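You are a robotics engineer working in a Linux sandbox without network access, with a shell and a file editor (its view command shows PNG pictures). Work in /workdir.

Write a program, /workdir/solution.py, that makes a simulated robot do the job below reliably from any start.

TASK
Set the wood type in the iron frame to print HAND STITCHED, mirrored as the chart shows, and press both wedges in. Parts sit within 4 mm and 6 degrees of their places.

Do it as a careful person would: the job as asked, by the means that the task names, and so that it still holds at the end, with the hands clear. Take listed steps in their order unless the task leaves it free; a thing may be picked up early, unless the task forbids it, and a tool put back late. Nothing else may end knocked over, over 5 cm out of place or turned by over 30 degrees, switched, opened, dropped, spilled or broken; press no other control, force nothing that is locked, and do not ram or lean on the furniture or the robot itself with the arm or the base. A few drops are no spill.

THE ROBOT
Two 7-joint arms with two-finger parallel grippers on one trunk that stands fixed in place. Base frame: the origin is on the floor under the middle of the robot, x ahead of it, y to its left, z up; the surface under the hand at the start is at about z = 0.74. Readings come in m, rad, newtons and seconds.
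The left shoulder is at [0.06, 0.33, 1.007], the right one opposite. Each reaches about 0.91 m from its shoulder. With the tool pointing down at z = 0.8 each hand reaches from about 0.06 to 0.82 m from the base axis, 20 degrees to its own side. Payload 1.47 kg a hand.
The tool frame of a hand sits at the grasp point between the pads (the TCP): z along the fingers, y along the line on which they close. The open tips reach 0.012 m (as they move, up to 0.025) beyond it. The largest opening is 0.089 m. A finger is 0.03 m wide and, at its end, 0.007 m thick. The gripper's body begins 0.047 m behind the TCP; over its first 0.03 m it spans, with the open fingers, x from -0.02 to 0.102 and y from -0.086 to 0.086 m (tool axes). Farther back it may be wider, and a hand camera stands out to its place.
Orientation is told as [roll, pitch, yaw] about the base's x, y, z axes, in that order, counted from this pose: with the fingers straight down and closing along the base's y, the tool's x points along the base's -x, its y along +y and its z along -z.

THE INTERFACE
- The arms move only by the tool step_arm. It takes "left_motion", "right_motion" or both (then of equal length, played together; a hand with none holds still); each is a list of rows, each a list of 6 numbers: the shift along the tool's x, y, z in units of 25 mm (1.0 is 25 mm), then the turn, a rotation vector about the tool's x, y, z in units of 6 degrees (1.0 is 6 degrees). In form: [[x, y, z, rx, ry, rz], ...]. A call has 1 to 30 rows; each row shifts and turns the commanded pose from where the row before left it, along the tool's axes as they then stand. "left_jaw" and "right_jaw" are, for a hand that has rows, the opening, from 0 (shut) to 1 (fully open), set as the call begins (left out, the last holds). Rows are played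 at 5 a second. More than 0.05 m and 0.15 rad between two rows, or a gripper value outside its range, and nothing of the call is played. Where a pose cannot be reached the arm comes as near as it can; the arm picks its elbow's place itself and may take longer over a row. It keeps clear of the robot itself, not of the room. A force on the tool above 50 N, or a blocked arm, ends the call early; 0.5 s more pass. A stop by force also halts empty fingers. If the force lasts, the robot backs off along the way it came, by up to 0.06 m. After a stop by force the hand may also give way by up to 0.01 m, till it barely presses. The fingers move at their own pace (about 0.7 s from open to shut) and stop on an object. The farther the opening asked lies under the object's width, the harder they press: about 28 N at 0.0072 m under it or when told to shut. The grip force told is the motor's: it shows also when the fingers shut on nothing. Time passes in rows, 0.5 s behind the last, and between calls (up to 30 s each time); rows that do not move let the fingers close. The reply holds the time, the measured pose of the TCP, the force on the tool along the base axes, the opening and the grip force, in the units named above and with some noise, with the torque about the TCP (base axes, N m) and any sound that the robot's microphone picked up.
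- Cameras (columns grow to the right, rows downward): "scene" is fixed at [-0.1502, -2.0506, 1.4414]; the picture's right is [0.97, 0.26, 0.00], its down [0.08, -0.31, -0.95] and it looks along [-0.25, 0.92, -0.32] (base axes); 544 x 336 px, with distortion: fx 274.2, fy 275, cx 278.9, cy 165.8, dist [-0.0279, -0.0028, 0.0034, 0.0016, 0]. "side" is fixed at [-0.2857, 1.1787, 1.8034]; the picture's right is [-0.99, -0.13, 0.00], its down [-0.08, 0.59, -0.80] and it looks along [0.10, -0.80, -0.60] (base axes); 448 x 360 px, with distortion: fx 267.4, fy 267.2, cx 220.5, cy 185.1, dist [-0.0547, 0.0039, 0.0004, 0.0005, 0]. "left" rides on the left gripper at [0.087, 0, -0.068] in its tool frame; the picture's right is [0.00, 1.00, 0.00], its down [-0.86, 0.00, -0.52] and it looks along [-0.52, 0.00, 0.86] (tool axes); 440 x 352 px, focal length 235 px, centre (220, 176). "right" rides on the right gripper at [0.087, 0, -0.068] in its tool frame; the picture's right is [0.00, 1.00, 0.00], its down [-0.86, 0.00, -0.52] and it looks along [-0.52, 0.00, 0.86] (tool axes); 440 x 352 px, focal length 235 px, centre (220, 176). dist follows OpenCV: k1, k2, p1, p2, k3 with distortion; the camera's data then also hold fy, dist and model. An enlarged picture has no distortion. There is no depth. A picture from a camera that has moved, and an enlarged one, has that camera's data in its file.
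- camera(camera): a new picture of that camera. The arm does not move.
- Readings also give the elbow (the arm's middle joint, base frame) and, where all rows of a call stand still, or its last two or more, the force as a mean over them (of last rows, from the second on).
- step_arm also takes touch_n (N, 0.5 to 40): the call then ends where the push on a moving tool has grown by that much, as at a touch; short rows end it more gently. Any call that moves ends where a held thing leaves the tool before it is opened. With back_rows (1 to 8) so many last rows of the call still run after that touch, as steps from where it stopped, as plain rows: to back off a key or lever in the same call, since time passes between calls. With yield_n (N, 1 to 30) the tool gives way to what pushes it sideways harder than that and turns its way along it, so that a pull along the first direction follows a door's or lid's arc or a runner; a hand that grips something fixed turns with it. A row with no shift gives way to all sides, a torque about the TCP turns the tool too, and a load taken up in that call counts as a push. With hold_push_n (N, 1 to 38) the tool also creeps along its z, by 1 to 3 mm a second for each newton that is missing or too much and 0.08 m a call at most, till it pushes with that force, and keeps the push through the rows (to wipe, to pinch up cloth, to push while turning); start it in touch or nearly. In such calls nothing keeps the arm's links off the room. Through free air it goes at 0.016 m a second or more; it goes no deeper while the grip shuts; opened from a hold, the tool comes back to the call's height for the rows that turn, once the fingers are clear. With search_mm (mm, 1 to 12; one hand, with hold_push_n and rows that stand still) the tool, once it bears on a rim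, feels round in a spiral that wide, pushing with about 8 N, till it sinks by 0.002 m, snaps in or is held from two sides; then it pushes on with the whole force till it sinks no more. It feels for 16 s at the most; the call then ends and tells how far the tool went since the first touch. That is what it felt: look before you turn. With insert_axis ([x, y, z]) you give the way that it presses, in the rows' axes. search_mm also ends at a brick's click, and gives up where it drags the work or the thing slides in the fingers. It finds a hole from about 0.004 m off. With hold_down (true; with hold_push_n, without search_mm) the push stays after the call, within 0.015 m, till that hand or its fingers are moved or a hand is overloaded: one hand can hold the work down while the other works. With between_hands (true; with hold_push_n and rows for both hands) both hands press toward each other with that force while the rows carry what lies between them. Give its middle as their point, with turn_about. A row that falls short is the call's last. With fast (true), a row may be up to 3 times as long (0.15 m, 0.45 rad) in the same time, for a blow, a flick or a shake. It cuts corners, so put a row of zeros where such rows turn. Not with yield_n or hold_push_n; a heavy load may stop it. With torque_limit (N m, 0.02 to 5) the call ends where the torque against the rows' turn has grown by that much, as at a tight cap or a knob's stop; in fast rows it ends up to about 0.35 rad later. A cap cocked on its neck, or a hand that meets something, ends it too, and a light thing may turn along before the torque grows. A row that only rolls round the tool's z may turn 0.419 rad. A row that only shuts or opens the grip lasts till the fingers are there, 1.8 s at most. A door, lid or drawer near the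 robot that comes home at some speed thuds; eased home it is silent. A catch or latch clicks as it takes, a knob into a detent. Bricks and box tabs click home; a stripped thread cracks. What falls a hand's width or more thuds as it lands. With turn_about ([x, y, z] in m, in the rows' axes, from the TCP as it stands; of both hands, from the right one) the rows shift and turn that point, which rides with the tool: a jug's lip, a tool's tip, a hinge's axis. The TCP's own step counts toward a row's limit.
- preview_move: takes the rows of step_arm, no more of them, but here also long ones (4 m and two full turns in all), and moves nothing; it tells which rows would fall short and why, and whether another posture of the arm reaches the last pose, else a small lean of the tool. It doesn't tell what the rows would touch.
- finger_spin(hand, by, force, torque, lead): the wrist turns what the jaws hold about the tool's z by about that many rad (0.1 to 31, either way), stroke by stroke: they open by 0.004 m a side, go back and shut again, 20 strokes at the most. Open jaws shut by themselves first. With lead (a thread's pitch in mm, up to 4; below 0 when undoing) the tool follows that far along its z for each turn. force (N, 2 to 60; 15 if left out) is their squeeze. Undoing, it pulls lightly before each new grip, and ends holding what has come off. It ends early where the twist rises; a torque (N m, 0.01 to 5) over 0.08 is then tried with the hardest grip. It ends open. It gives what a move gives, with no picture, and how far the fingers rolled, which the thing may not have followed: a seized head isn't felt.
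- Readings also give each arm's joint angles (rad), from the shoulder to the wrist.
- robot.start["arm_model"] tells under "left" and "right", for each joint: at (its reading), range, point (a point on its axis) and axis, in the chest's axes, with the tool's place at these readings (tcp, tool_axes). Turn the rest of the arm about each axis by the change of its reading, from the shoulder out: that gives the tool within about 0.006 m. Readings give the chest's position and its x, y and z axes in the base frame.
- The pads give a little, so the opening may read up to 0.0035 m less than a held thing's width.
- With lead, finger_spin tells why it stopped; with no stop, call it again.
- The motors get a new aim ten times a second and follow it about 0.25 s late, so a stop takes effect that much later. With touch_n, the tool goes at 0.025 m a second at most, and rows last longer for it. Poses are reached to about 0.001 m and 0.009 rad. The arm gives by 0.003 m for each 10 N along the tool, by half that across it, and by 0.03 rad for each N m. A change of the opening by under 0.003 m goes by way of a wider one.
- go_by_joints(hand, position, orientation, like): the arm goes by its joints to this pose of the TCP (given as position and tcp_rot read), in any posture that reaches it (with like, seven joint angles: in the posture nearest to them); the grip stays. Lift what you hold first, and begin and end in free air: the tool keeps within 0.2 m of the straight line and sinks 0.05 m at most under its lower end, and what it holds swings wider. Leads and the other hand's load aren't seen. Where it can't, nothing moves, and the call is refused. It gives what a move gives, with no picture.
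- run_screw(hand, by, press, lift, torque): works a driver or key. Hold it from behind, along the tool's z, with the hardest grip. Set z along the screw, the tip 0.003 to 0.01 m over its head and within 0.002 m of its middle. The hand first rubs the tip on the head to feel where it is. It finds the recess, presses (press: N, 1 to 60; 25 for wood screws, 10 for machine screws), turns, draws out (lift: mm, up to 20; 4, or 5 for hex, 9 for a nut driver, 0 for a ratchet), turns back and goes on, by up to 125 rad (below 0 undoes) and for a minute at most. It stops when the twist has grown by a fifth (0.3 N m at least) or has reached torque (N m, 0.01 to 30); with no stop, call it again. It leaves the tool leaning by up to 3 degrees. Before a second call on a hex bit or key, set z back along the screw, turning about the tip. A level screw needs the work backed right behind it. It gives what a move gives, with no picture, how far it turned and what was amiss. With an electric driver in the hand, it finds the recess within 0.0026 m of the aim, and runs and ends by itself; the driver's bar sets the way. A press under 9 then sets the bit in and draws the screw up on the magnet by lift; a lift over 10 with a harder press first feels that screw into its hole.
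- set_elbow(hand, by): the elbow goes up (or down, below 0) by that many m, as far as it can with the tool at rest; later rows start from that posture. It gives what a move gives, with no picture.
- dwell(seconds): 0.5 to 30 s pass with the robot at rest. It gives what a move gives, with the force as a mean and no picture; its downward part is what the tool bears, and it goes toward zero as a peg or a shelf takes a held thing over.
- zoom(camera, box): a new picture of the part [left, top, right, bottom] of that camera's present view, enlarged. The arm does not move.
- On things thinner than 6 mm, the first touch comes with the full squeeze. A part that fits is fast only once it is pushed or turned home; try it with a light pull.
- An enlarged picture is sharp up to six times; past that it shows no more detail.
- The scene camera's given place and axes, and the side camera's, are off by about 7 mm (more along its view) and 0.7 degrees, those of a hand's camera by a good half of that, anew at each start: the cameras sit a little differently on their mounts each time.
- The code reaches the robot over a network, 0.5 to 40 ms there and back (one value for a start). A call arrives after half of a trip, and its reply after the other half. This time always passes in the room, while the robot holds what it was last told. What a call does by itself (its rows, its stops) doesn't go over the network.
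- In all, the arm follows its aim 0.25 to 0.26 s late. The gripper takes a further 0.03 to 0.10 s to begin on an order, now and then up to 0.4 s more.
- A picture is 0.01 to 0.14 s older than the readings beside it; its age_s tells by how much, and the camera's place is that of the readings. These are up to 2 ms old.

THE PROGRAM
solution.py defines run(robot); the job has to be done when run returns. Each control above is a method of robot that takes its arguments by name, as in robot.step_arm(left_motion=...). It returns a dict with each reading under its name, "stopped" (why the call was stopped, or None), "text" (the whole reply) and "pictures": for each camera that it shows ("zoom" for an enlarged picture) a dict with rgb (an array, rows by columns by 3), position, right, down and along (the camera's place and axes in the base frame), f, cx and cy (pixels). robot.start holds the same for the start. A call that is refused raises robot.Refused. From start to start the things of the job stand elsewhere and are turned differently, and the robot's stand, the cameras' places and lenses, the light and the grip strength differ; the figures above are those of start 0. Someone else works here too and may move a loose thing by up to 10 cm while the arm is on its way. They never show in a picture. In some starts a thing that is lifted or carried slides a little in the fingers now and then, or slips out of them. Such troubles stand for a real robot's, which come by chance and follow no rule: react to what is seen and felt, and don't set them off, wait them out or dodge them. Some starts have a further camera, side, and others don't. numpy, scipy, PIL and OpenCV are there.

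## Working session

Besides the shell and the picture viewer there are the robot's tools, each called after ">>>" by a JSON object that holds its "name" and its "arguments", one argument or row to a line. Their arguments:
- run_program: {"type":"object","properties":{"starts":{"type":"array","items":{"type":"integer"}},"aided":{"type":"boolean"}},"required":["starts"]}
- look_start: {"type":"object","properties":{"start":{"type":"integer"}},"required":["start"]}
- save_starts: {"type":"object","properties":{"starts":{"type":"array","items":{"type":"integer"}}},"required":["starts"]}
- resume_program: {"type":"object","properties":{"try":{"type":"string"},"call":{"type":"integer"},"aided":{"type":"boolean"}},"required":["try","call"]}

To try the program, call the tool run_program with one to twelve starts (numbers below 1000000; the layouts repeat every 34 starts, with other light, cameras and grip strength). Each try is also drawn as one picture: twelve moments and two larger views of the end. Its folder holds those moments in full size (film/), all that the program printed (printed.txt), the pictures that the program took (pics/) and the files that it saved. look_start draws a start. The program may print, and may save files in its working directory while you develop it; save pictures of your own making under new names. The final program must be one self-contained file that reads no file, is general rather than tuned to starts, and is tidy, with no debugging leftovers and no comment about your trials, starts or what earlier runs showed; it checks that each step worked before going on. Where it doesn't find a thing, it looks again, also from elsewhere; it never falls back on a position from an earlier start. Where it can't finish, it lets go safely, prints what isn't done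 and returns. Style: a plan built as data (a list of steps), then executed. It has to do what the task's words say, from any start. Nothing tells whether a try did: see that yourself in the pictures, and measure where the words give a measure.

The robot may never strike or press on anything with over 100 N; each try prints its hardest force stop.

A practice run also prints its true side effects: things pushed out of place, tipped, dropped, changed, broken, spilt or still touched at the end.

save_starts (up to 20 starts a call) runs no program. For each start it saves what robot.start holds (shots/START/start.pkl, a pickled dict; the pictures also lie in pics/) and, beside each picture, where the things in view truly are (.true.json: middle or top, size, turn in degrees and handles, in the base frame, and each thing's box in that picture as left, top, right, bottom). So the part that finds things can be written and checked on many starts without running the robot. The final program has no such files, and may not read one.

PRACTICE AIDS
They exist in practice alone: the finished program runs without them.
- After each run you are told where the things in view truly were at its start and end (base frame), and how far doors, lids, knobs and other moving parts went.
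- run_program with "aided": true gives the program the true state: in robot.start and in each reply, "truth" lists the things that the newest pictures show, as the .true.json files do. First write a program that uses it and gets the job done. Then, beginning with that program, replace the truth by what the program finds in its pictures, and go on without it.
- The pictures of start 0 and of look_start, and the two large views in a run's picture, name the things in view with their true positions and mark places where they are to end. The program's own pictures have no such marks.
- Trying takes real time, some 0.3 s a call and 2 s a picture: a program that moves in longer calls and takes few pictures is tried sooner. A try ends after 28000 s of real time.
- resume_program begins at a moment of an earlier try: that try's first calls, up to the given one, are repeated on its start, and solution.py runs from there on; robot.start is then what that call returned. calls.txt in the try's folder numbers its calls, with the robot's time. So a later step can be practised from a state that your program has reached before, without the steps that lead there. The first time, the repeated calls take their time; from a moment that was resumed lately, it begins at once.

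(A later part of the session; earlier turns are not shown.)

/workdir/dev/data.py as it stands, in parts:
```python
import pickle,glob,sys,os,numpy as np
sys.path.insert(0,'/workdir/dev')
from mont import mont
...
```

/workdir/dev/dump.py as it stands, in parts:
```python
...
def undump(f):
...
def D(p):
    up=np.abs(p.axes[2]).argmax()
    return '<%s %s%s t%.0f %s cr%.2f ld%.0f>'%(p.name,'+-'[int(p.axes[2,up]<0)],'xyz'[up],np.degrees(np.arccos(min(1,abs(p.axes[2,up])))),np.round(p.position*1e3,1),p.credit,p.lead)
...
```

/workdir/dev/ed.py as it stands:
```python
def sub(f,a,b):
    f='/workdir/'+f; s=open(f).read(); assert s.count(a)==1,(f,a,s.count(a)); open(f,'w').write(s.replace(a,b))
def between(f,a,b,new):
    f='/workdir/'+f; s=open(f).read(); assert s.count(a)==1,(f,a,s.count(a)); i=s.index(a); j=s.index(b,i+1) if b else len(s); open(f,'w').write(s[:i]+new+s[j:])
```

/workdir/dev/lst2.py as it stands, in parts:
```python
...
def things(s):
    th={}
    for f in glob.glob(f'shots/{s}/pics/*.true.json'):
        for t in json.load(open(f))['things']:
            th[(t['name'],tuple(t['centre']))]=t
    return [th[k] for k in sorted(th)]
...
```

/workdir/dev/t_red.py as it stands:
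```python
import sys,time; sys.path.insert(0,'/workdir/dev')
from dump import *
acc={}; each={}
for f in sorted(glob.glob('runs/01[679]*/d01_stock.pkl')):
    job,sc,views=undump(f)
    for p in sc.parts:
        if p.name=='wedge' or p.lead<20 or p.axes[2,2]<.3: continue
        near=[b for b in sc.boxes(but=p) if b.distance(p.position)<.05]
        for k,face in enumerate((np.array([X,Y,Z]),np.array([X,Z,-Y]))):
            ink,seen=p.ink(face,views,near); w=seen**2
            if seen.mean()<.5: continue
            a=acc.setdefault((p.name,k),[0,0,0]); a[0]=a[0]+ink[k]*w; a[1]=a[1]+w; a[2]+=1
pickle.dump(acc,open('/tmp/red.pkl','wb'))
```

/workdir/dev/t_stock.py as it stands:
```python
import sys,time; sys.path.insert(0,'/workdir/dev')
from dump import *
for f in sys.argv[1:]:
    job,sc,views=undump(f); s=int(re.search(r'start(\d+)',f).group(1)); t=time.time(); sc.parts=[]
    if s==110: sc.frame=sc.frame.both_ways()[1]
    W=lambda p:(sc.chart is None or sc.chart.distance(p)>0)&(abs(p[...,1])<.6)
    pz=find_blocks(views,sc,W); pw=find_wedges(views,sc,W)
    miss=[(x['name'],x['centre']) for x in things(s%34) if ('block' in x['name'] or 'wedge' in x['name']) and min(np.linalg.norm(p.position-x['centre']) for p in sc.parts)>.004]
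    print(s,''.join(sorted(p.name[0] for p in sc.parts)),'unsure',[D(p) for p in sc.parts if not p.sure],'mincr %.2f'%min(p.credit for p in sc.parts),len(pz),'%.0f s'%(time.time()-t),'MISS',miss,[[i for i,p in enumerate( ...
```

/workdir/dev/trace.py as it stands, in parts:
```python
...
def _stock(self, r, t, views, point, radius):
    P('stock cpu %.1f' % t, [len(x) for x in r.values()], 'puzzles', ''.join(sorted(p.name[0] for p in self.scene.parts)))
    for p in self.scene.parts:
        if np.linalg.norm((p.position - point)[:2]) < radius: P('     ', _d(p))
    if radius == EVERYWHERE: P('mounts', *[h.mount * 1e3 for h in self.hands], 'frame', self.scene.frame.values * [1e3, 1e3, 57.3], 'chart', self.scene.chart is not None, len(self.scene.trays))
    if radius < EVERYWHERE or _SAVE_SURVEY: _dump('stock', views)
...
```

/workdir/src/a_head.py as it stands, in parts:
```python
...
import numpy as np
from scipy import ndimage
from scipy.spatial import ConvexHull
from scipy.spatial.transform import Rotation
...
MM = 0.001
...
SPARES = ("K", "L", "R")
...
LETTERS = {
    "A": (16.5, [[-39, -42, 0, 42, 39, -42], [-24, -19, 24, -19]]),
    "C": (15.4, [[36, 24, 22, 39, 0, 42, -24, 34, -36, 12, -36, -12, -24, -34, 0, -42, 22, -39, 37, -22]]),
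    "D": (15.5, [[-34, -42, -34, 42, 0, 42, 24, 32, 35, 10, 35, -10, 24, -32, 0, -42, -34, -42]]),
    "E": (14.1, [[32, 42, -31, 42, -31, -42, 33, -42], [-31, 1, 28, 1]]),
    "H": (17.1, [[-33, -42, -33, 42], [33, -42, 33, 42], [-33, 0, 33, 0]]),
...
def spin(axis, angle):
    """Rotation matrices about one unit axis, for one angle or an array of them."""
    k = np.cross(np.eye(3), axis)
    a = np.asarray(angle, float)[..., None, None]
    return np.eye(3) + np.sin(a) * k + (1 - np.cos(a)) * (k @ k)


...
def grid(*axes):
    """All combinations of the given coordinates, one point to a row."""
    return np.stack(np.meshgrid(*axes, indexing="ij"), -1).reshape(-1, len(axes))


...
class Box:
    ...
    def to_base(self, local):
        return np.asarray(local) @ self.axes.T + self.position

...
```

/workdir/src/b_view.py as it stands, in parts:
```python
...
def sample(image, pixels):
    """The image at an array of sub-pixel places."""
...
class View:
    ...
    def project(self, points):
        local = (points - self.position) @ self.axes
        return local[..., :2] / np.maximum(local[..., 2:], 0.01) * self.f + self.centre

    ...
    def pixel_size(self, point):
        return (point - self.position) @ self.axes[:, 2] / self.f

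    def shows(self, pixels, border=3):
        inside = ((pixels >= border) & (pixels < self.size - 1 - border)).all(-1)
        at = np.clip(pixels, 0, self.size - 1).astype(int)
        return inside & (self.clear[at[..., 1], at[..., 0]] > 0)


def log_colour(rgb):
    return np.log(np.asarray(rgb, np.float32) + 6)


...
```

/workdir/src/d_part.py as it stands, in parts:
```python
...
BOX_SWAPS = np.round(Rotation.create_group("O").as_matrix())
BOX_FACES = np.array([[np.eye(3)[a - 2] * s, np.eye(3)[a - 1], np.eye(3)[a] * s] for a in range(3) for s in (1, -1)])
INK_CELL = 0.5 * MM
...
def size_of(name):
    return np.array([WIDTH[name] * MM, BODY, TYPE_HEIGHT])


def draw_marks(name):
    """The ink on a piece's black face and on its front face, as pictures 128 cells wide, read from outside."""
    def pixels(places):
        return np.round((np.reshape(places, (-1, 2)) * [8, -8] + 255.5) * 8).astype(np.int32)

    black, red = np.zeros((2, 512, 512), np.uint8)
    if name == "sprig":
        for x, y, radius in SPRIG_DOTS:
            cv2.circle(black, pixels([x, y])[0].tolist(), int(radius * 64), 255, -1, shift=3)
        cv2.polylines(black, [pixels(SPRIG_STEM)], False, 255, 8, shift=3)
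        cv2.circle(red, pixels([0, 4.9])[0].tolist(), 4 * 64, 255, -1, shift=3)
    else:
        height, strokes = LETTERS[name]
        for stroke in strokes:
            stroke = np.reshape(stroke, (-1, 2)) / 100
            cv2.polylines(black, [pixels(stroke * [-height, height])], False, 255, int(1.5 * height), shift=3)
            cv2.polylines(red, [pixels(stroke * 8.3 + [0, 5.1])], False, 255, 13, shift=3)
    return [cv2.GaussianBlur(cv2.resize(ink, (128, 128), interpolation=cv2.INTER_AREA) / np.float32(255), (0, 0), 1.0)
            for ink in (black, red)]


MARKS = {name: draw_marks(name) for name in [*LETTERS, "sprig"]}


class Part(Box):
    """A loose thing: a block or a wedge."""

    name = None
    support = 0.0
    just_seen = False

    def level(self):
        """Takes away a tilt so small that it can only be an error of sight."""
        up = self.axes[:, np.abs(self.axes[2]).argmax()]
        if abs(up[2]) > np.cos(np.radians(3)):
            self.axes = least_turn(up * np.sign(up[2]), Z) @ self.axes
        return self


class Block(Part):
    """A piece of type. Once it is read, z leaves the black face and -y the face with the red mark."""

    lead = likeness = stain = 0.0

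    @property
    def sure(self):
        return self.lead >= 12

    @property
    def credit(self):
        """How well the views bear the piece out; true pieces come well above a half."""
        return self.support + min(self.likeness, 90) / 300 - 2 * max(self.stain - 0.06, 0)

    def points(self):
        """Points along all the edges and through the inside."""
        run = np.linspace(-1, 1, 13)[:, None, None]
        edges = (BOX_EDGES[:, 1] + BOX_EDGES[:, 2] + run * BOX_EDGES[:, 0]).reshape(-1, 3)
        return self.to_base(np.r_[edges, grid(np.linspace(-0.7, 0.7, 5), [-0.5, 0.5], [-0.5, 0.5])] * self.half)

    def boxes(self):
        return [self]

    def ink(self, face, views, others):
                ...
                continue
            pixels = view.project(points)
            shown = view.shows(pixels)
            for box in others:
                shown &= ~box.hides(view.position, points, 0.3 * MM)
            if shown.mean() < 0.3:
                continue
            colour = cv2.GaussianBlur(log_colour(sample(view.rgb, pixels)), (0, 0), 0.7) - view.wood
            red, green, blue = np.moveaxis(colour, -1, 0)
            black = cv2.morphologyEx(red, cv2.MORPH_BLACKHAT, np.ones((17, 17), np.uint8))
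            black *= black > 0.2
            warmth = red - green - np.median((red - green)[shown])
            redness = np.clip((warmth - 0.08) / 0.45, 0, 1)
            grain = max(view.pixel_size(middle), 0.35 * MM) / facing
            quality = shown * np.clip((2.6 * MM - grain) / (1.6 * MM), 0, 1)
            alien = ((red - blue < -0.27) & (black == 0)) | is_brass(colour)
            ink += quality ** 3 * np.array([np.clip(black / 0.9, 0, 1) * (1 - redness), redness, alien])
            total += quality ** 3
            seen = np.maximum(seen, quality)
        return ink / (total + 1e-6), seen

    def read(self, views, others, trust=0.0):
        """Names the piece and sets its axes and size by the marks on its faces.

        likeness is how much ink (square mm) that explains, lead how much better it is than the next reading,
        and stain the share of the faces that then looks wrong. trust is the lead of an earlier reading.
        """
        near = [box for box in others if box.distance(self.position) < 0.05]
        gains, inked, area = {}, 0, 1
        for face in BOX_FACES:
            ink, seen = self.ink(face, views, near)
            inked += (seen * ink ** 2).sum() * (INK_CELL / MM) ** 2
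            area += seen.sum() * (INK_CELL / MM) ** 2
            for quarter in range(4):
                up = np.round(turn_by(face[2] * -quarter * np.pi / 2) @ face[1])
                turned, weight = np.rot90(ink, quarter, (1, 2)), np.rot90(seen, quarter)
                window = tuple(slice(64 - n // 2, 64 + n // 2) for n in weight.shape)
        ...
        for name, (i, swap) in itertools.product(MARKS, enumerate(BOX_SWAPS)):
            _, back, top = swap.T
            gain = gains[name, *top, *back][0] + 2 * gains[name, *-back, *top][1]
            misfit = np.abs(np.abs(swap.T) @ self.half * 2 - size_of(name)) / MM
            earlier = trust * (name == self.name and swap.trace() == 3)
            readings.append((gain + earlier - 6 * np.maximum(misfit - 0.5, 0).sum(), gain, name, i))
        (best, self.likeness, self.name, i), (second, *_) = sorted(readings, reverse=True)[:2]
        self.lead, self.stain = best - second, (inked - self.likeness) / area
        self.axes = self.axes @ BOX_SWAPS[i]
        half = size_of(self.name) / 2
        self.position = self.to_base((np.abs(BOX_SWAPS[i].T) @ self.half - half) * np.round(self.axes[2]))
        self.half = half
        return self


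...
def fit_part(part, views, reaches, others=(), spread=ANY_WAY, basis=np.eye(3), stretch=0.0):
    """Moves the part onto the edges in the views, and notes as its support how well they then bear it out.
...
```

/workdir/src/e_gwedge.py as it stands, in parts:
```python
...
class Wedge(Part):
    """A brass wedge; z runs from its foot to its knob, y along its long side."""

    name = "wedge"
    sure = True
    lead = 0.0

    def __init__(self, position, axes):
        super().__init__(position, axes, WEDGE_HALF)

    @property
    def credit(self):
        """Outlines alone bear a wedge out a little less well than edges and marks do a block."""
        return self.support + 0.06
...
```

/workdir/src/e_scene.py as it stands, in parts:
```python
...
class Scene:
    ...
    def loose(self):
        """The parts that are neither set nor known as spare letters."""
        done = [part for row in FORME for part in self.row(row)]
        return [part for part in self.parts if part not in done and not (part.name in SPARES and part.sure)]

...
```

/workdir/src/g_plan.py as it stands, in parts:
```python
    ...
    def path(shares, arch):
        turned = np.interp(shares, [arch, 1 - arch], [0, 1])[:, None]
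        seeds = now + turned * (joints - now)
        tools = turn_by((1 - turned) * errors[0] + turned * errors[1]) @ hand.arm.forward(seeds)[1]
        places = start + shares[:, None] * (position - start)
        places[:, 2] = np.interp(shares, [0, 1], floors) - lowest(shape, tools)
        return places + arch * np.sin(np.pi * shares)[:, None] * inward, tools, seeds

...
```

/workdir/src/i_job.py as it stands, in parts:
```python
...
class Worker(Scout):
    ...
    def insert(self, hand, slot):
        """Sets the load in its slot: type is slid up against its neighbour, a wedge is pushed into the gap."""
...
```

```bash
cd /workdir; cp -r src /tmp/src_019; cat > /tmp/e1.py <<'E'
import sys; sys.path.insert(0,'/workdir/dev')
from ed import *
f='src/d_part.py'
sub('src/a_head.py','from scipy import ndimage\n','from scipy import ndimage, sparse\n')
sub(f,'pixels([0, 4.9])','pixels([0, 5.5])')
sub(f,'[pixels(stroke * 8.3 + [0, 5.1])], False, 255, 13, shift=3)','[pixels(stroke * 8.3 + [0, 5.7])], False, 220, 10, shift=3)')
sub(f,'''MARKS = {name: draw_marks(name) for name in [*LETTERS, "sprig"]}
''','''class Stencils:
    """Every piece's mark of one colour, in each quarter turn and shifted by a few cells."""

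    NAMES = [*LETTERS, "sprig"]

    def __init__(self, layer, shifts):
        marks = [draw_marks(name)[layer] for name in self.NAMES]
        self.table = sparse.vstack([sparse.csr_matrix(np.rot90(np.roll(mark, shift, (0, 1)), -quarter).ravel())
                                    for quarter in range(4) for mark in marks for shift in shifts]).tocsr()
        self.squares = self.table.power(2)

    def explain(self, ink, seen):
        """How much of a face's ink (square mm) each mark explains at its best shift, by quarter turn and name."""
        border = [(64 - cells // 2,) * 2 for cells in seen.shape]
        gains = self.table @ np.pad(2 * seen * ink, border).ravel() - self.squares @ np.pad(seen, border).ravel()
        return gains.reshape(4, len(self.NAMES), -1).max(2) * (INK_CELL / MM) ** 2


BLACK_MARKS, RED_MARKS = Stencils(0, [(0, 0)]), Stencils(1, grid(range(-2, 3), range(-1, 2)))
''')
sub(f,'''    just_seen = False

''','''    just_seen = spare = False

''')
sub(f,'''    lead = likeness = stain = 0.0

    @property
    def sure(self):
        return self.lead >= 12
''','''    lead = likeness = stain = 0.0
    face_read = False

    @property
    def spare(self):
        """Whether it is a letter that the forme does not need; only its black face is trusted for that."""
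        return self.name in SPARES and self.face_read

    @property
    def sure(self):
        return self.lead >= 12 and (self.face_read or self.name not in SPARES)
''')
between(f,'        gains, inked, area = {}, 0, 1','        self.axes = self.axes @ BOX_SWAPS[i]','''        black, red, inked, area = {}, {}, 0, 1
        for face in BOX_FACES:
            ink, seen = self.ink(face, views, near)
            inked += (seen * ink ** 2).sum() * (INK_CELL / MM) ** 2
            area += seen.sum() * (INK_CELL / MM) ** 2
            ups = np.round(spin(face[2], -np.pi / 2 * np.arange(4)) @ face[1])
            sides = [(*face[2], *up) for up in ups]
            black.update(zip(sides, BLACK_MARKS.explain(ink[0], seen)))
            red.update(zip(sides, RED_MARKS.explain(ink[1], seen)))
        readings = []
        for (n, name), (i, swap) in itertools.product(enumerate(Stencils.NAMES), enumerate(BOX_SWAPS)):
            _, back, top = swap.T
            printed = black[(*top, *back)][n]
            gain = printed + 2 * red[(*-back, *top)][n]
            misfit = np.abs(np.abs(swap.T) @ self.half * 2 - size_of(name)) / MM
            same = name == self.name and swap.trace() == 3
            readings.append((gain + trust * same - 6 * np.maximum(misfit - 0.5, 0).sum(), gain, name, i,
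                             printed > 12 or (same and self.face_read)))
        (best, self.likeness, self.name, i, self.face_read), (second, *_) = sorted(readings, reverse=True)[:2]
        self.lead, self.stain = best - second, (inked - self.likeness) / area
''')
sub('src/e_scene.py','''if part not in done and not (part.name in SPARES and part.sure)]''','''if part not in done and not part.spare]''')
sub('src/e_gwedge.py','    sure = True\n','    sure = face_read = True\n')
E
python /tmp/e1.py; sh dev/mk.sh; cat dev/data.py | head -30; cat > dev/t_read.py <<'E'
import sys,time; sys.path.insert(0,'/workdir/dev')
from dump import *
# re-read every block of the stock dumps with no trust; report those whose name differs from the truth nearby or that are read by red only
for f in sys.argv[1:]:
    job,sc,views=undump(f); s=int(re.search(r'start(\d+)',f).group(1)); out=[]; t=time.time(); n=0
    for p in sc.parts:
        if p.name=='wedge': continue
        tr=min((x for x in things(s%34) if 'block' in x['name']),key=lambda x:np.linalg.norm(p.position-x['centre']))
        if np.linalg.norm(p.position-tr['centre'])>.004: continue
        if sum(v.shows(v.project(p.position)) for v in views)<2: continue
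        tn='sprig' if 'sprig' in tr['name'] else tr['name'].split()[1].upper()
        old=p.name,p.lead,p.credit; p.face_read=False
        p.read(views,sc.boxes(but=p)); n+=1
        if p.name!=tn or old[0]!=tn or not p.face_read or not p.sure: out.append('%s: %s ld%.0f cr%.2f -> %s ld%.0f cr%.2f%s%s'%(tn,*old,p.name,p.lead,p.credit,'' if p.face_read else ' red',' WRONG'*(p.name!=tn)+'!'*int(p.sure and p.name!=tn)))
    print(f[5:],'%.0f ms'%((time.time()-t)*1e3/max(n,1)),' | '.join(out),flush=True)
E
python dev/t_read.py runs/01[679]*/d01_stock.pkl runs/019_start178/d0[2-9]_stock.pkl
```

```text
2379 solution.py
import pickle,glob,sys,os,numpy as np
sys.path.insert(0,'/workdir/dev')
from mont import mont
from lst2 import things
np.set_printoptions(precision=2,suppress=True,linewidth=170)
def lib(upto='z'):
    g={}
    src=''.join(open(f).read() for f in sorted(glob.glob('/workdir/src/*.py')) if os.path.basename(f)[0]<=upto)
    open('/tmp/lib_%d.py'%os.getpid(),'w').write(src)
    exec(compile(src,'/tmp/lib_%d.py'%os.getpid(),'exec'),g); return {k:v for k,v in g.items() if k[:2]!='__'}
def load(L,s,cal=True):
    f=f'/workdir/data/{s}.pkl'
    if not os.path.exists(f):
        d=pickle.load(open(glob.glob(f'/workdir/runs/008_start{s}/survey.pkl')[0],'rb'))
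        vs=[(v['hand'],v['kind'],L['stitch'](v['pics'][0],v['pics'][1:],3 if v['kind']=='survey' else 2)) for v in d['views']]
        pickle.dump(vs,open(f,'wb'))
    mounts={'left':np.zeros(9),'right':np.zeros(9)}
    if cal and os.path.exists(f+'.cal'): mounts=pickle.load(open(f+'.cal','rb'))[0]
    out=[]
    for h,k,p in pickle.load(open(f,'rb')):
        v=L['View'](p,mounts[h],0.0889); v.kind=k; v.hand=h; out.append(v)
    return out,mounts
STARTS=[1,3,9,10,11,12,18,23,27,28,32,33]
import cv2
def crops(views,part,r=0.035,n=6,px=240,lines=None,draw=True):
    got=[]
    for i,v in enumerate(views):
        p=v.project(part.position)
        if v.shows(p,10):
            rr=r/v.pixel_size(part.position); k=px/2/rr
016_start0/d01_stock.pkl 60 ms 
016_start10/d01_stock.pkl 73 ms A: A ld6 cr0.65 -> A ld6 cr0.65 red
016_start12/d01_stock.pkl 60 ms 
016_start18/d01_stock.pkl 72 ms I: I ld17 cr0.92 -> I ld11 cr0.94 | H: H ld11 cr0.83 -> H ld8 cr0.83
016_start27/d01_stock.pkl 59 ms E: E ld1 cr0.75 -> E ld1 cr0.75 red | sprig: sprig ld157 cr1.02 -> sprig ld164 cr1.00 red | N: N ld0 cr0.96 -> N ld0 cr0.96 | I: I ld17 cr0.88 -> I ld7 cr0.88
016_start33/d01_stock.pkl 71 ms 
017_start104/d01_stock.pkl 60 ms 
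017_start106/d01_stock.pkl 62 ms 
017_start107/d01_stock.pkl 64 ms 
017_start108/d01_stock.pkl 63 ms C: D ld2 cr0.75 -> C ld17 cr0.82
017_start110/d01_stock.pkl 55 ms I: I ld21 cr0.92 -> I ld9 cr0.92
017_start114/d01_stock.pkl 63 ms 
017_start115/d01_stock.pkl 66 ms 
019_start150/d01_stock.pkl 71 ms I: I ld1 cr0.86 -> I ld10 cr0.85
019_start151/d01_stock.pkl 67 ms D: C ld4 cr0.82 -> D ld7 cr0.86
019_start152/d01_stock.pkl 79 ms H: H ld4 cr0.89 -> H ld7 cr0.91 red
019_start153/d01_stock.pkl 65 ms S: S ld11 cr0.77 -> S ld11 cr0.84 | I: I ld11 cr0.83 -> I ld4 cr0.84
019_start155/d01_stock.pkl 57 ms 
019_start156/d01_stock.pkl 76 ms I: I ld21 cr0.87 -> I ld9 cr0.86
019_start178/d01_stock.pkl 56 ms I: I ld21 cr0.97 -> I ld9 cr0.97
019_start178/d03_stock.pkl 19 ms I: I ld21 cr0.97 -> I ld10 cr0.96
019_start178/d05_stock.pkl 4 ms 
019_start178/d06_stock.pkl 4 ms 
019_start178/d07_stock.pkl 21 ms 
019_start178/d08_stock.pkl 37 ms 
019_start178/d09_stock.pkl 4 ms 
```

```bash
cd /workdir; sed -i 's/gain = printed + 2 \* red/gain = printed + 3 * red/' src/d_part.py; cat > /tmp/t.py <<'E'
import sys,time; sys.path.insert(0,'/workdir/dev')
from dump import *
for f in sorted(glob.glob('runs/019_start178/d*_stock.pkl')):
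    job,sc,views=undump(f)
    for p in sc.parts:
        if np.linalg.norm(p.position-[.354,-.044,.752])<.02 and sum(v.shows(v.project(p.position)) for v in views)>1:
            a=D(p); p.read(views,sc.boxes(but=p)); b=D(p); fit_part(p,views,(1.2*MM,.8*MM),sc.boxes(but=p)); p.read(views,sc.boxes(but=p)); print(f,a,b,D(p),p.face_read,p.likeness)
print([ (x['name'],x['centre']) for x in things(178%34) if ' e ' in x['name']])
E
python /tmp/t.py;  python dev/t_read.py runs/01[679]*/d01_stock.pkl
```

```text
runs/019_start178/d05_stock.pkl <L -z t0 [353.8 -44.1 751.9] cr0.64 ld16> <L -z t0 [353.8 -44.1 751.9] cr0.66 ld9> <L -z t1 [353.8 -44.1 751.9] cr0.66 ld9> False 17.833186675200146
runs/019_start178/d07_stock.pkl <L -z t0 [353.8 -44.1 751.9] cr0.64 ld16> <L -z t0 [353.8 -44.1 751.9] cr0.61 ld2> <L -z t4 [352.8 -43.3 752.1] cr0.53 ld2> False 0.0
runs/019_start178/d08_stock.pkl <L -z t0 [353.9 -44.1 751.9] cr0.61 ld31> <L -z t0 [353.9 -44.1 751.9] cr0.62 ld8> <L -z t1 [354.  -44.  752.3] cr0.66 ld7> False 13.820323808883302
runs/019_start178/d11_stock.pkl <L -z t0 [353.9 -44.1 751.9] cr0.61 ld31> <L -z t0 [353.9 -44.1 751.9] cr0.57 ld0> <L -z t3 [353.1 -43.3 752.2] cr0.51 ld2> False 0.0
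runs/019_start178/d12_stock.pkl <L -z t0 [353.9 -44.1 751.9] cr0.61 ld31> <L -z t0 [353.9 -44.1 751.9] cr0.58 ld1> <L -z t3 [353.8 -43.5 752.6] cr0.44 ld2> False 1.7056739228518891
runs/019_start178/d13_stock.pkl <L -z t0 [353.9 -44.1 751.9] cr0.61 ld31> <L -z t0 [353.9 -44.1 751.9] cr0.57 ld1> <L -z t2 [353.5 -43.4 752.3] cr0.55 ld0> False 0.0
runs/019_start178/d15_stock.pkl <L -z t0 [353.6 -44.  751.9] cr0.65 ld34> <L -z t0 [353.6 -44.  751.9] cr0.66 ld2> <L -z t1 [353.7 -44.  752.1] cr0.68 ld3> False 23.326813245502144
runs/019_start178/d17_stock.pkl <L -z t0 [353.6 -44.  751.9] cr0.65 ld34> <L -z t0 [353.6 -44.  751.9] cr0.59 ld2> <L -z t3 [353.2 -43.6 752.1] cr0.51 ld3> False 0.0
runs/019_start178/d18_stock.pkl <L -z t0 [353.6 -44.  751.9] cr0.65 ld34> <L -z t0 [353.6 -44.  751.9] cr0.61 ld7> <L -z t4 [353.  -43.4 752.3] cr0.57 ld6> False 6.482619917801348
runs/019_start178/d19_stock.pkl <L -z t0 [353.6 -44.  751.9] cr0.65 ld34> <L -z t0 [353.6 -44.  751.9] cr0.59 ld3> <L -z t3 [353.5 -43.4 752.4] cr0.56 ld3> False 0.0
runs/019_start178/d20_stock.pkl <L -z t0 [353.6 -44.  751.9] cr0.65 ld34> <L -z t0 [353.6 -44.  751.9] cr0.60 ld3> <L -z t4 [353.3 -43.4 752.4] cr0.52 ld3> False 2.9603127936283604
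runs/019_start178/d22_stock.pkl <L -z t0 [353.8 -44.  751.9] cr0.62 ld37> <L -z t0 [353.8 -44.  751.9] cr0.64 ld4> <L -z t1 [353.9 -43.9 752.2] cr0.68 ld3> False 15.485806650149712
runs/019_start178/d23_stock.pkl <L -z t0 [353.8 -44.  751.9] cr0.62 ld37> <L -z t0 [353.8 -44.  751.9] cr0.60 ld3> <L -z t3 [353.9 -43.6 752.6] cr0.53 ld3> False 3.0179721658301863
runs/019_start178/d24_stock.pkl <L -z t0 [353.8 -44.  751.9] cr0.62 ld37> <L -z t0 [353.8 -44.  751.9] cr0.62 ld8> <L -z t3 [353.2 -43.4 752.4] cr0.54 ld7> False 7.417077912273036
runs/019_start178/d25_stock.pkl <L -z t0 [353.8 -44.  751.9] cr0.62 ld37> <L -z t0 [353.8 -44.  751.9] cr0.59 ld3> <L -z t3 [353.5 -43.4 752.2] cr0.52 ld4> False 0.0
runs/019_start178/d26_stock.pkl <L -z t0 [353.9 -43.9 751.9] cr0.60 ld40> <L -z t0 [353.9 -43.9 751.9] cr0.61 ld8> <L -z t1 [354.  -43.8 752.3] cr0.67 ld7> False 12.285416195930566
runs/019_start178/d28_stock.pkl <L -z t0 [353.9 -43.9 751.9] cr0.60 ld40> <L -z t0 [353.9 -43.9 751.9] cr0.60 ld8> <L -z t2 [353.3 -43.6 752.1] cr0.47 ld6> False 6.181353742240311
runs/019_start178/d29_stock.pkl <L -z t0 [353.9 -43.9 751.9] cr0.60 ld40> <L -z t0 [353.9 -43.9 751.9] cr0.58 ld1> <L -z t3 [352.9 -43.2 752.3] cr0.50 ld0> False 0.24028492167657767
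runs/019_start178/d30_stock.pkl <L -z t0 [353.9 -43.9 751.9] cr0.60 ld40> <L -z t0 [353.9 -43.9 751.9] cr0.58 ld4> <L -z t4 [353.2 -42.9 752.4] cr0.45 ld2> False 1.642334362855486
runs/019_start178/d31_stock.pkl <L -z t0 [353.9 -43.9 751.9] cr0.60 ld40> <L -z t0 [353.9 -43.9 751.9] cr0.58 ld1> <L -z t3 [353.6 -43.4 752.5] cr0.58 ld3> False 2.6131361559272674
runs/019_start178/d32_stock.pkl <L -z t0 [353.9 -43.9 751.9] cr0.60 ld40> <L -z t0 [353.9 -43.9 751.9] cr0.57 ld1> <L -z t3 [353.  -43.  752.2] cr0.55 ld0> False 0.0
runs/019_start178/d33_stock.pkl <L -z t0 [353.7 -44.  751.9] cr0.60 ld35> <L -z t0 [353.7 -44.  751.9] cr0.62 ld3> <L -z t1 [353.9 -44.  752.2] cr0.66 ld3> False 22.022906667936567
runs/019_start178/d35_stock.pkl <L -z t0 [353.7 -44.  751.9] cr0.60 ld35> <L -z t0 [353.7 -44.  751.9] cr0.55 ld3> <L -z t3 [353.5 -43.6 752.5] cr0.53 ld4> False 0.0
runs/019_start178/d37_stock.pkl <L -z t0 [353.7 -44.  751.9] cr0.60 ld35> <L -z t0 [353.7 -44.  751.9] cr0.55 ld0> <L -z t4 [353.4 -43.7 752.4] cr0.51 ld1> False 0.0
runs/019_start178/d38_stock.pkl <L -z t0 [353.7 -44.  751.9] cr0.60 ld35> <L -z t0 [353.7 -44.  751.9] cr0.56 ld1> <L -z t4 [353.2 -43.2 752.4] cr0.53 ld0> False 0.0
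runs/019_start178/d40_stock.pkl <L -z t0 [353.7 -43.8 751.9] cr0.57 ld36> <L -z t0 [353.7 -43.8 751.9] cr0.59 ld3> <L -z t1 [353.8 -43.7 752.3] cr0.63 ld3> False 15.658162624869266
[('letter e block', [0.394, -0.013, 0.752])]
016_start0/d01_stock.pkl 55 ms 
016_start10/d01_stock.pkl 69 ms A: A ld6 cr0.65 -> A ld6 cr0.65 red
016_start12/d01_stock.pkl 59 ms 
016_start18/d01_stock.pkl 72 ms H: H ld11 cr0.83 -> H ld11 cr0.83
016_start27/d01_stock.pkl 53 ms E: E ld1 cr0.75 -> E ld1 cr0.75 red | sprig: sprig ld157 cr1.02 -> sprig ld246 cr1.04 red | N: N ld0 cr0.96 -> N ld0 cr0.96 | I: I ld17 cr0.88 -> I ld10 cr0.88
016_start33/d01_stock.pkl 66 ms 
017_start104/d01_stock.pkl 56 ms 
017_start106/d01_stock.pkl 61 ms 
017_start107/d01_stock.pkl 61 ms 
017_start108/d01_stock.pkl 58 ms E: E ld2 cr0.86 -> E ld10 cr0.91 | C: D ld2 cr0.75 -> C ld15 cr0.81
017_start110/d01_stock.pkl 54 ms 
017_start114/d01_stock.pkl 60 ms 
017_start115/d01_stock.pkl 64 ms 
019_start150/d01_stock.pkl 64 ms 
019_start151/d01_stock.pkl 58 ms D: C ld4 cr0.82 -> D ld2 cr0.84
019_start152/d01_stock.pkl 73 ms H: H ld4 cr0.89 -> H ld9 cr0.97 red
019_start153/d01_stock.pkl 61 ms I: I ld11 cr0.83 -> I ld7 cr0.84
019_start155/d01_stock.pkl 51 ms 
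019_start156/d01_stock.pkl 63 ms 
019_start178/d01_stock.pkl 49 ms 
```

```bash
cd /workdir; grep -n "<E\|<L " runs/019_start178/log.txt | head -20; cat > /tmp/t.py <<'E'
import sys,time; sys.path.insert(0,'/workdir/dev')
from dump import *
job,sc,views=undump('runs/019_start178/d05_stock.pkl')
p=min(sc.parts,key=lambda p:np.linalg.norm(p.position-[.354,-.044,.752]))
ims=[]
for v in views:
    q=v.project(p.position); r=.03/v.pixel_size(p.position); k=150/r
    ims.append(cv2.warpAffine(v.rgb[:,:,::-1],np.array([[k,0,150-k*q[0]],[0,k,150-k*q[1]]]),(300,300),flags=cv2.INTER_CUBIC))
ink,seen=p.ink(np.array([X,Z,-Y]),views,[])
ims.append(cv2.cvtColor(cv2.resize((ink[1]*255).astype(np.uint8),(300,300),interpolation=cv2.INTER_NEAREST),cv2.COLOR_GRAY2BGR)); print(seen.mean(),ink[1].max())
print(dict(zip(Stencils.NAMES,RED_MARKS.explain(ink[1],seen)[0].round(1))))
cv2.imwrite('v/a.png',np.hstack(ims))
E
python /tmp/t.py
```

```text
12:  93.0 #251          <E +z t0 [393.7 -13.3 752.3] yaw39 cr1.02 ld24>
19:  93.0 #251          <L +z t0 [ 630.1 -275.2  768. ] yaw-90 cr0.85 ld50>
56: 203.1 #338          <E +z t0 [393.9 -13.2 752.3] yaw38 cr0.99 ld66>
288: 570.8 #610  plan <E +z t0 [393.9 -13.2 752.3] yaw38 cr0.99 ld66> m1.2 {right c5.1 w24 tiltB0 FINAL [531. -33. 758.]} cpu 0.6
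289: 570.8 #610  transfer <E +z t0 [393.9 -13.2 752.3] yaw38 cr0.99 ld66> {right c5.1 w24 tiltB0 FINAL [531. -33. 758.]} E (place 7 from the right in the front row)
290: 581.0 #616      confirm True <E +z t0 [393.7 -13.  752.3] yaw39 cr1.17 ld54> moved [-0.1  0.2 -0. ] 1.1 deg local  
297: 609.6 #667          <L -z t0 [353.8 -44.1 751.9] yaw-138 cr0.64 ld16>
330: 743.4 #946            <L +z t0 [ 629.9 -275.   768. ] yaw-90 cr0.78 ld73>
345: 743.4 #946            <L -z t0 [353.9 -44.1 751.9] yaw-139 cr0.61 ld31>
398: 983.8 #1276            <L +z t0 [ 629.9 -274.9  768. ] yaw-90 cr0.84 ld76>
413: 983.8 #1276            <L -z t0 [353.6 -44.  751.9] yaw-139 cr0.65 ld34>
476:1231.4 #1606            <L +z t0 [ 629.9 -275.   768. ] yaw-90 cr0.84 ld78>
491:1231.4 #1606            <L -z t0 [353.8 -44.  751.9] yaw-139 cr0.62 ld37>
520:1411.6 #1895          <L +z t0 [ 630.1 -275.   768. ] yaw-90 cr0.85 ld78>
535:1411.6 #1895          <L -z t0 [353.9 -43.9 751.9] yaw-139 cr0.60 ld40>
604:1655.2 #2225            <L +z t0 [ 630.2 -274.7  768. ] yaw-89 cr0.75 ld77>
619:1655.2 #2225            <L -z t0 [353.7 -44.  751.9] yaw-139 cr0.60 ld35>
680:1896.8 #2555            <L +z t0 [ 629.8 -275.   768. ] yaw-90 cr0.81 ld81>
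695:1896.8 #2555            <L -z t0 [353.7 -43.8 751.9] yaw-139 cr0.57 ld36>
1.0 0.86088836
{'A': np.float64(0.0), 'C': np.float64(2.9), 'D': np.float64(1.3), 'E': np.float64(4.0), 'H': np.float64(1.4), 'I': np.float64(-0.7), 'K': np.float64(1.7), 'L': np.float64(5.8), 'N': np.float64(-0.5), 'R': np.float64(0.7), 'S': np.float64(2.0), 'T': np.float64(-1.2), 'sprig': np.float64(-18.3)}
```

View /workdir/v/a.png

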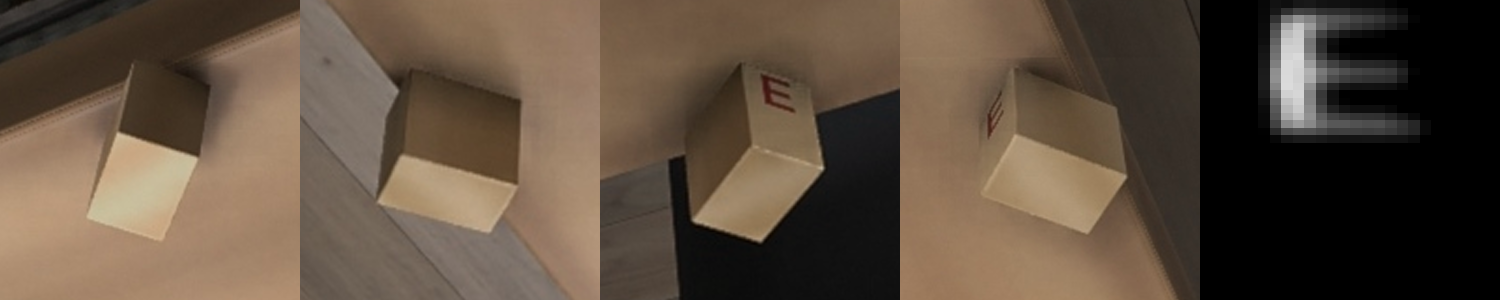

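```bash
cd /workdir; cat > /tmp/t.py <<'E'
import sys,time; sys.path.insert(0,'/workdir/dev')
from dump import *
job,sc,views=undump('runs/019_start178/d05_stock.pkl')
p=min(sc.parts,key=lambda p:np.linalg.norm(p.position-[.354,-.044,.752]))
ims=[]
G=lambda a:cv2.cvtColor(cv2.resize((np.clip(a,0,1)*255).astype(np.uint8),(200,300),interpolation=cv2.INTER_NEAREST),cv2.COLOR_GRAY2BGR)
for v in views[2:]:
    ink,seen=p.ink(np.array([X,Z,-Y]),[v],[])
    across,down=((np.arange(-n,n)+.5)*INK_CELL for n in (seen.shape[1]//2,seen.shape[0]//2))
    pts=p.to_base(-Y*p.half+across[:,None]*X-down[:,None,None]*Z); rgb=sample(v.rgb,v.project(pts))
    c=cv2.GaussianBlur(log_colour(rgb),(0,0),.7); bh=cv2.morphologyEx(c[...,1],cv2.MORPH_BLACKHAT,np.ones((17,17),np.uint8))
    w=c[...,0]-c[...,1]; w-=np.median(w)
    print(seen.mean(),ink[1].max(),bh.max(),w.max(),{k:float(x) for k,x in zip(Stencils.NAMES,RED_MARKS.explain(ink[1],seen)[0].round(1))})
    r=np.clip(bh/bh.max(),0,1); print({k:float(x) for k,x in zip(Stencils.NAMES,RED_MARKS.explain(r,seen)[0].round(1))})
    ims+=[cv2.resize(rgb[:,:,::-1],(200,300),interpolation=cv2.INTER_NEAREST),G(ink[1]),G(bh/bh.max())]
cv2.imwrite('v/a.png',np.hstack(ims))
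E
python /tmp/t.py
```

```text
1.0 0.99999905 1.0230408 0.59776115 {'A': 3.0, 'C': 6.1, 'D': 5.1, 'E': 8.5, 'H': 4.3, 'I': 0.3, 'K': 4.8, 'L': 8.8, 'N': 2.5, 'R': 4.6, 'S': 5.7, 'T': 0.7, 'sprig': -12.3}
{'A': 5.8, 'C': 9.0, 'D': 8.5, 'E': 13.3, 'H': 7.3, 'I': 1.7, 'K': 7.8, 'L': 9.5, 'N': 5.4, 'R': 9.0, 'S': 9.3, 'T': 4.4, 'sprig': -6.9}
0.7861646340798802 0.5968838 0.7528591 0.34859824 {'A': -4.8, 'C': -2.4, 'D': -3.5, 'E': -2.4, 'H': -3.5, 'I': -2.2, 'K': -3.4, 'L': 0.5, 'N': -5.0, 'R': -4.2, 'S': -3.9, 'T': -3.2, 'sprig': -23.9}
{'A': 3.1, 'C': 6.4, 'D': 6.4, 'E': 8.7, 'H': 5.8, 'I': 0.4, 'K': 6.1, 'L': 6.9, 'N': 4.7, 'R': 6.7, 'S': 6.0, 'T': 2.4, 'sprig': -6.0}
```

View /workdir/v/a.png

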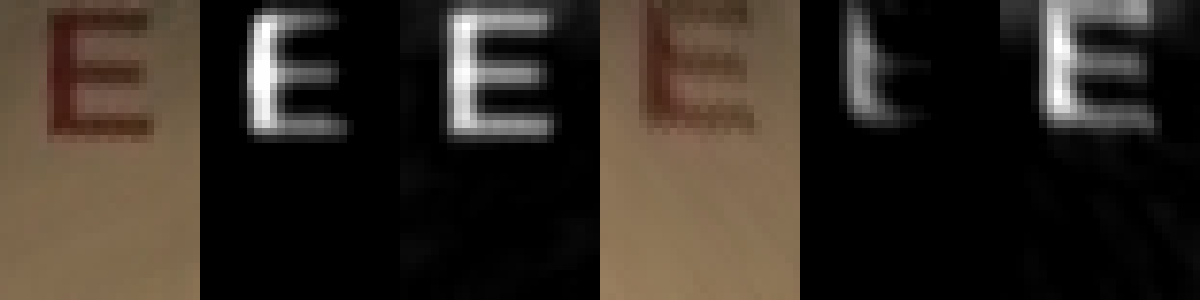

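```bash
cd /workdir; cat > /tmp/e1.py <<'E'
import sys; sys.path.insert(0,'/workdir/dev')
from ed import *
f='src/d_part.py'
between(f,'            black = cv2.morphologyEx(red','            grain = max(','''            dark = cv2.morphologyEx(colour, cv2.MORPH_BLACKHAT, np.ones((17, 17), np.uint8))
            black, tinted, _ = np.moveaxis(np.clip(dark / 0.9, 0, 1) * (dark > 0.2), -1, 0)
            warmth = cv2.dilate(red - green, np.ones((5, 5), np.uint8)) - np.median((red - green)[shown])
            reddish = np.clip((warmth - 0.06) / 0.08, 0, 1)
''')
sub(f,'np.array([np.clip(black / 0.9, 0, 1) * (1 - redness), redness, alien])','np.array([black * (1 - reddish), tinted * reddish, alien])')
E
python /tmp/e1.py; cat > /tmp/t.py <<'E'
import sys,time; sys.path.insert(0,'/workdir/dev')
from dump import *
for f in sorted(glob.glob('runs/019_start178/d*_stock.pkl'))[:12]:
    job,sc,views=undump(f)
    for p in sc.parts:
        if np.linalg.norm(p.position-[.354,-.044,.752])<.02 and sum(v.shows(v.project(p.position)) for v in views)>1:
            a=D(p); p.read(views,sc.boxes(but=p)); b=D(p); fit_part(p,views,(1.2*MM,.8*MM),sc.boxes(but=p)); p.read(views,sc.boxes(but=p)); print(f,a,b,D(p),p.face_read,p.likeness)
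E
python /tmp/t.py;  python dev/t_read.py runs/01[679]*/d01_stock.pkl; python dev/t_red.py; python dev/t_red3.py
```

```text
runs/019_start178/d05_stock.pkl <L -z t0 [353.8 -44.1 751.9] cr0.64 ld16> <E -z t0 [353.8 -44.1 751.9] cr0.71 ld4> <E -z t0 [353.8 -44.2 752. ] cr0.87 ld11> False 34.47097662291985
runs/019_start178/d07_stock.pkl <L -z t0 [353.8 -44.1 751.9] cr0.64 ld16> <E -z t0 [353.8 -44.1 751.9] cr0.68 ld1> <E -z t4 [352.3 -43.7 752.1] cr0.70 ld8> False 23.213442464491933
runs/019_start178/d08_stock.pkl <L -z t0 [353.9 -44.1 751.9] cr0.61 ld31> <E -z t0 [353.9 -44.1 751.9] cr0.69 ld4> <E -z t0 [353.9 -44.2 752.4] cr0.84 ld12> False 34.57148217227437
runs/019_start178/d11_stock.pkl <L -z t0 [353.9 -44.1 751.9] cr0.61 ld31> <L -z t0 [353.9 -44.1 751.9] cr0.63 ld0> <L -z t3 [353.1 -43.3 752.2] cr0.56 ld1> False 15.182473636699818
runs/019_start178/d12_stock.pkl <L -z t0 [353.9 -44.1 751.9] cr0.61 ld31> <E -z t0 [353.9 -44.1 751.9] cr0.67 ld5> <E -z t3 [353.  -43.7 752.4] cr0.61 ld12> False 30.79486134606739
runs/019_start178/d13_stock.pkl <L -z t0 [353.9 -44.1 751.9] cr0.61 ld31> <E -z t0 [353.9 -44.1 751.9] cr0.66 ld4> <E -z t2 [353.  -43.9 752.2] cr0.70 ld10> False 26.198387272591756
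016_start0/d01_stock.pkl 55 ms S: S ld32 cr1.08 -> S ld23 cr1.00 red
016_start10/d01_stock.pkl 68 ms A: A ld6 cr0.65 -> K ld3 cr0.68 red WRONG
016_start12/d01_stock.pkl 56 ms E: E ld7 cr0.90 -> E ld12 cr0.94
016_start18/d01_stock.pkl 69 ms T: T ld55 cr0.83 -> T ld12 cr0.72 red | H: H ld11 cr0.83 -> H ld1 cr0.83
016_start27/d01_stock.pkl 56 ms E: E ld1 cr0.75 -> E ld1 cr0.75 red | sprig: sprig ld157 cr1.02 -> sprig ld224 cr1.04 red | N: N ld0 cr0.96 -> N ld0 cr0.96
016_start33/d01_stock.pkl 69 ms E: E ld28 cr1.04 -> E ld5 cr0.88 | T: T ld61 cr1.07 -> T ld36 cr0.92 red
017_start104/d01_stock.pkl 54 ms 
017_start106/d01_stock.pkl 54 ms 
017_start107/d01_stock.pkl 56 ms S: S ld27 cr0.89 -> L ld1 cr0.65 red WRONG
017_start108/d01_stock.pkl 55 ms D: D ld21 cr0.82 -> C ld1 cr0.63 red WRONG | C: D ld2 cr0.75 -> C ld26 cr0.85
017_start110/d01_stock.pkl 49 ms 
017_start114/d01_stock.pkl 54 ms 
017_start115/d01_stock.pkl 55 ms 
019_start150/d01_stock.pkl 60 ms 
019_start151/d01_stock.pkl 58 ms D: C ld4 cr0.82 -> D ld25 cr0.86
019_start152/d01_stock.pkl 70 ms D: D ld47 cr1.13 -> D ld21 cr1.11 red | H: H ld4 cr0.89 -> H ld9 cr0.99 red | I: I ld38 cr0.99 -> I ld2 cr0.57 red
019_start153/d01_stock.pkl 59 ms H: H ld26 cr0.63 -> H ld7 cr0.54 red | E: E ld2 cr0.86 -> E ld9 cr0.93 | I: I ld11 cr0.83 -> I ld11 cr0.85
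019_start155/d01_stock.pkl 47 ms 
019_start156/d01_stock.pkl 63 ms 
019_start178/d01_stock.pkl 49 ms 
A 14 [ 7.77  9.8  -0.23  6.28  1.2   0.98] res 0.23 of 13.8
C 15 [ 7.86  8.72 -0.27  5.65  1.2   0.94] res 0.36 of 10.7
D 35 [ 8.32  8.49 -0.13  5.68  1.3   1.02] res 0.58 of 18.0
E 7 [ 8.    8.47 -0.26  5.75  1.15  1.18] res 0.55 of 19.1
H 31 [ 8.21  8.49 -0.13  5.78  1.28  1.05] res 0.26 of 16.6
I 12 [ 8.3   8.09 -0.23  5.82  1.47  0.99] res 0.03 of 6.7
K 16 [ 7.95  8.5  -0.01  5.59  1.28  0.92] res 0.26 of 12.8
L 20 [ 7.16  8.66 -0.4   5.74  1.38  0.89] res 0.30 of 8.0
N 16 [ 8.18  9.2  -0.23  5.87  1.1   1.03] res 0.36 of 16.1
R 20 [ 8.15  8.68 -0.06  5.77  1.49  0.84] res 0.49 of 16.1
S 14 [ 8.51  8.73 -0.1   5.59  1.21  0.89] res 0.40 of 11.1
T 32 [ 6.99  8.25 -0.23  5.69  1.45  0.89] res 0.18 of 9.1
sprig 15 0.9928558591099671 centre 0.033728592012121084 5.29291465776614 r 3.9694255713009206
```

```bash
cd /workdir; cat > /tmp/e1.py <<'E'
import sys; sys.path.insert(0,'/workdir/dev')
from ed import *
f='src/d_part.py'
between(f,'            warmth = cv2.dilate','            grain = max(','''            less_red, less_green, _ = np.moveaxis(cv2.GaussianBlur(dark, (0, 0), 3), -1, 0)
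            reddish = np.clip(((less_green - less_red) / (less_green + 0.05) - 0.1) / 0.12, 0, 1)
''')
sub(f,"            red, green, blue = np.moveaxis(colour, -1, 0)\n","")
sub(f,"((red - blue < -0.27) &","((colour[..., 0] - colour[..., 2] < -0.27) &")
sub(f,'[pixels(stroke * 8.3 + [0, 5.7])], False, 220, 10, shift=3)','[pixels(stroke * [8.1, 8.5] + [0, 5.7])], False, 245, 10, shift=3)')
E
python /tmp/e1.py; python /tmp/t.py;  python dev/t_read.py runs/01[679]*/d01_stock.pkl
```

```text
runs/019_start178/d05_stock.pkl <L -z t0 [353.8 -44.1 751.9] cr0.64 ld16> <E -z t0 [353.8 -44.1 751.9] cr0.70 ld1> <E -z t0 [353.8 -44.2 752. ] cr0.86 ld7> False 31.488043867806343
runs/019_start178/d07_stock.pkl <L -z t0 [353.8 -44.1 751.9] cr0.64 ld16> <L -z t0 [353.8 -44.1 751.9] cr0.67 ld2> <E -z t4 [352.8 -43.3 752.1] cr0.60 ld2> False 20.3439389379016
runs/019_start178/d08_stock.pkl <L -z t0 [353.9 -44.1 751.9] cr0.61 ld31> <E -z t0 [353.9 -44.1 751.9] cr0.68 ld2> <E -z t0 [353.9 -44.2 752.4] cr0.83 ld10> False 33.437657651422825
runs/019_start178/d11_stock.pkl <L -z t0 [353.9 -44.1 751.9] cr0.61 ld31> <L -z t0 [353.9 -44.1 751.9] cr0.63 ld4> <L -z t3 [353.1 -43.3 752.2] cr0.56 ld3> False 14.256682078558367
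runs/019_start178/d12_stock.pkl <L -z t0 [353.9 -44.1 751.9] cr0.61 ld31> <E -z t0 [353.9 -44.1 751.9] cr0.67 ld2> <E -z t3 [353.  -43.7 752.4] cr0.60 ld9> False 28.25216581391953
runs/019_start178/d13_stock.pkl <L -z t0 [353.9 -44.1 751.9] cr0.61 ld31> <E -z t0 [353.9 -44.1 751.9] cr0.65 ld2> <E -z t2 [353.  -43.9 752.2] cr0.70 ld10> False 25.14759684892601
016_start0/d01_stock.pkl 54 ms 
016_start10/d01_stock.pkl 68 ms A: A ld6 cr0.65 -> A ld1 cr0.64 red
016_start12/d01_stock.pkl 55 ms 
016_start18/d01_stock.pkl 66 ms H: H ld11 cr0.83 -> H ld2 cr0.83
016_start27/d01_stock.pkl 55 ms E: E ld1 cr0.75 -> E ld1 cr0.75 red | sprig: sprig ld157 cr1.02 -> sprig ld222 cr1.04 red | N: N ld0 cr0.96 -> N ld0 cr0.96
016_start33/d01_stock.pkl 63 ms 
017_start104/d01_stock.pkl 52 ms 
017_start106/d01_stock.pkl 54 ms 
017_start107/d01_stock.pkl 51 ms 
017_start108/d01_stock.pkl 54 ms C: D ld2 cr0.75 -> C ld23 cr0.84
017_start110/d01_stock.pkl 47 ms 
017_start114/d01_stock.pkl 53 ms 
017_start115/d01_stock.pkl 56 ms 
019_start150/d01_stock.pkl 57 ms 
019_start151/d01_stock.pkl 56 ms D: C ld4 cr0.82 -> D ld22 cr0.86
019_start152/d01_stock.pkl 70 ms H: H ld4 cr0.89 -> H ld11 cr1.01 red
019_start153/d01_stock.pkl 60 ms H: H ld26 cr0.63 -> H ld29 cr0.65 red
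019_start155/d01_stock.pkl 47 ms 
019_start156/d01_stock.pkl 64 ms 
019_start178/d01_stock.pkl 49 ms 
```

```bash
cd /workdir; nproc; ls runs/01[679]*/d01_stock.pkl | xargs -P 4 -n 5 python dev/t_stock.py 2>&1 | sort -n
```

```text
2
0 ACDDEHHIKLNRSTTsww unsure [] mincr 0.61 33 40 s MISS [] []
10 CDDEHHIKLNRSTTsww unsure [] mincr 0.69 45 56 s MISS [('letter a block', [0.459, 0.447, 0.75])] [[0, 1, 3, 4, 6, 7, 10, 16, 18, 19, 21, 32]]
12 ACDDEHHIKLNRSTTsww unsure [] mincr 0.67 45 49 s MISS [] []
18 ACDDEHHIKLNRSTTsww unsure ['<H +z t0 [372.9 317.1 751.4] cr0.83 ld7>'] mincr 0.68 45 59 s MISS [] []
27 ACDDEHHIKLNRSTTsww unsure ['<E +y t0 [778.1 -66.  752.4] cr0.75 ld1>', '<N +z t0 [ 614.  -482.4  752. ] cr0.96 ld0>'] mincr 0.75 45 46 s MISS [] []
33 ACDDEHHIKLNRSTTsww unsure [] mincr 0.72 45 47 s MISS [] []
104 ACDDEHHIKLNRSTTsww unsure [] mincr 0.66 45 53 s MISS [] []
106 ACDDEHHIKLNRSTTsww unsure [] mincr 0.68 45 63 s MISS [] []
107 ACDDEHHIKLNRSTTsww unsure [] mincr 0.69 45 53 s MISS [] []
108 ACDDEHHIKLNRSTTsww unsure [] mincr 0.67 45 43 s MISS [] []
110 ACDDEHHIKLNRSTTsww unsure [] mincr 0.68 45 53 s MISS [] []
114 ACDDEHHIKLNRSTTsww unsure [] mincr 0.61 45 50 s MISS [] []
115 ACDDEHHIKLNRSTTsww unsure [] mincr 0.72 45 50 s MISS [] []
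150 ACDDEHHIKLNRSTTsww unsure ['<I +z t0 [361.  402.8 752.7] cr0.86 ld1>'] mincr 0.67 45 52 s MISS [] []
151 ACDDEHHIKLNRSTTsww unsure [] mincr 0.67 31 43 s MISS [] []
152 ACDDEHHIKLNRSTTsww unsure [] mincr 0.65 45 51 s MISS [] []
153 ACDDEHHIKLNRSTTsww unsure [] mincr 0.63 45 47 s MISS [] []
155 ACDDEHHIKLNRSTTsww unsure [] mincr 0.71 45 65 s MISS [] []
156 ACDDEHHIKLNRSTTsww unsure [] mincr 0.74 45 54 s MISS [] []
178 ACDDEHHIKLNRSTTsww unsure [] mincr 0.73 45 40 s MISS [] []
```

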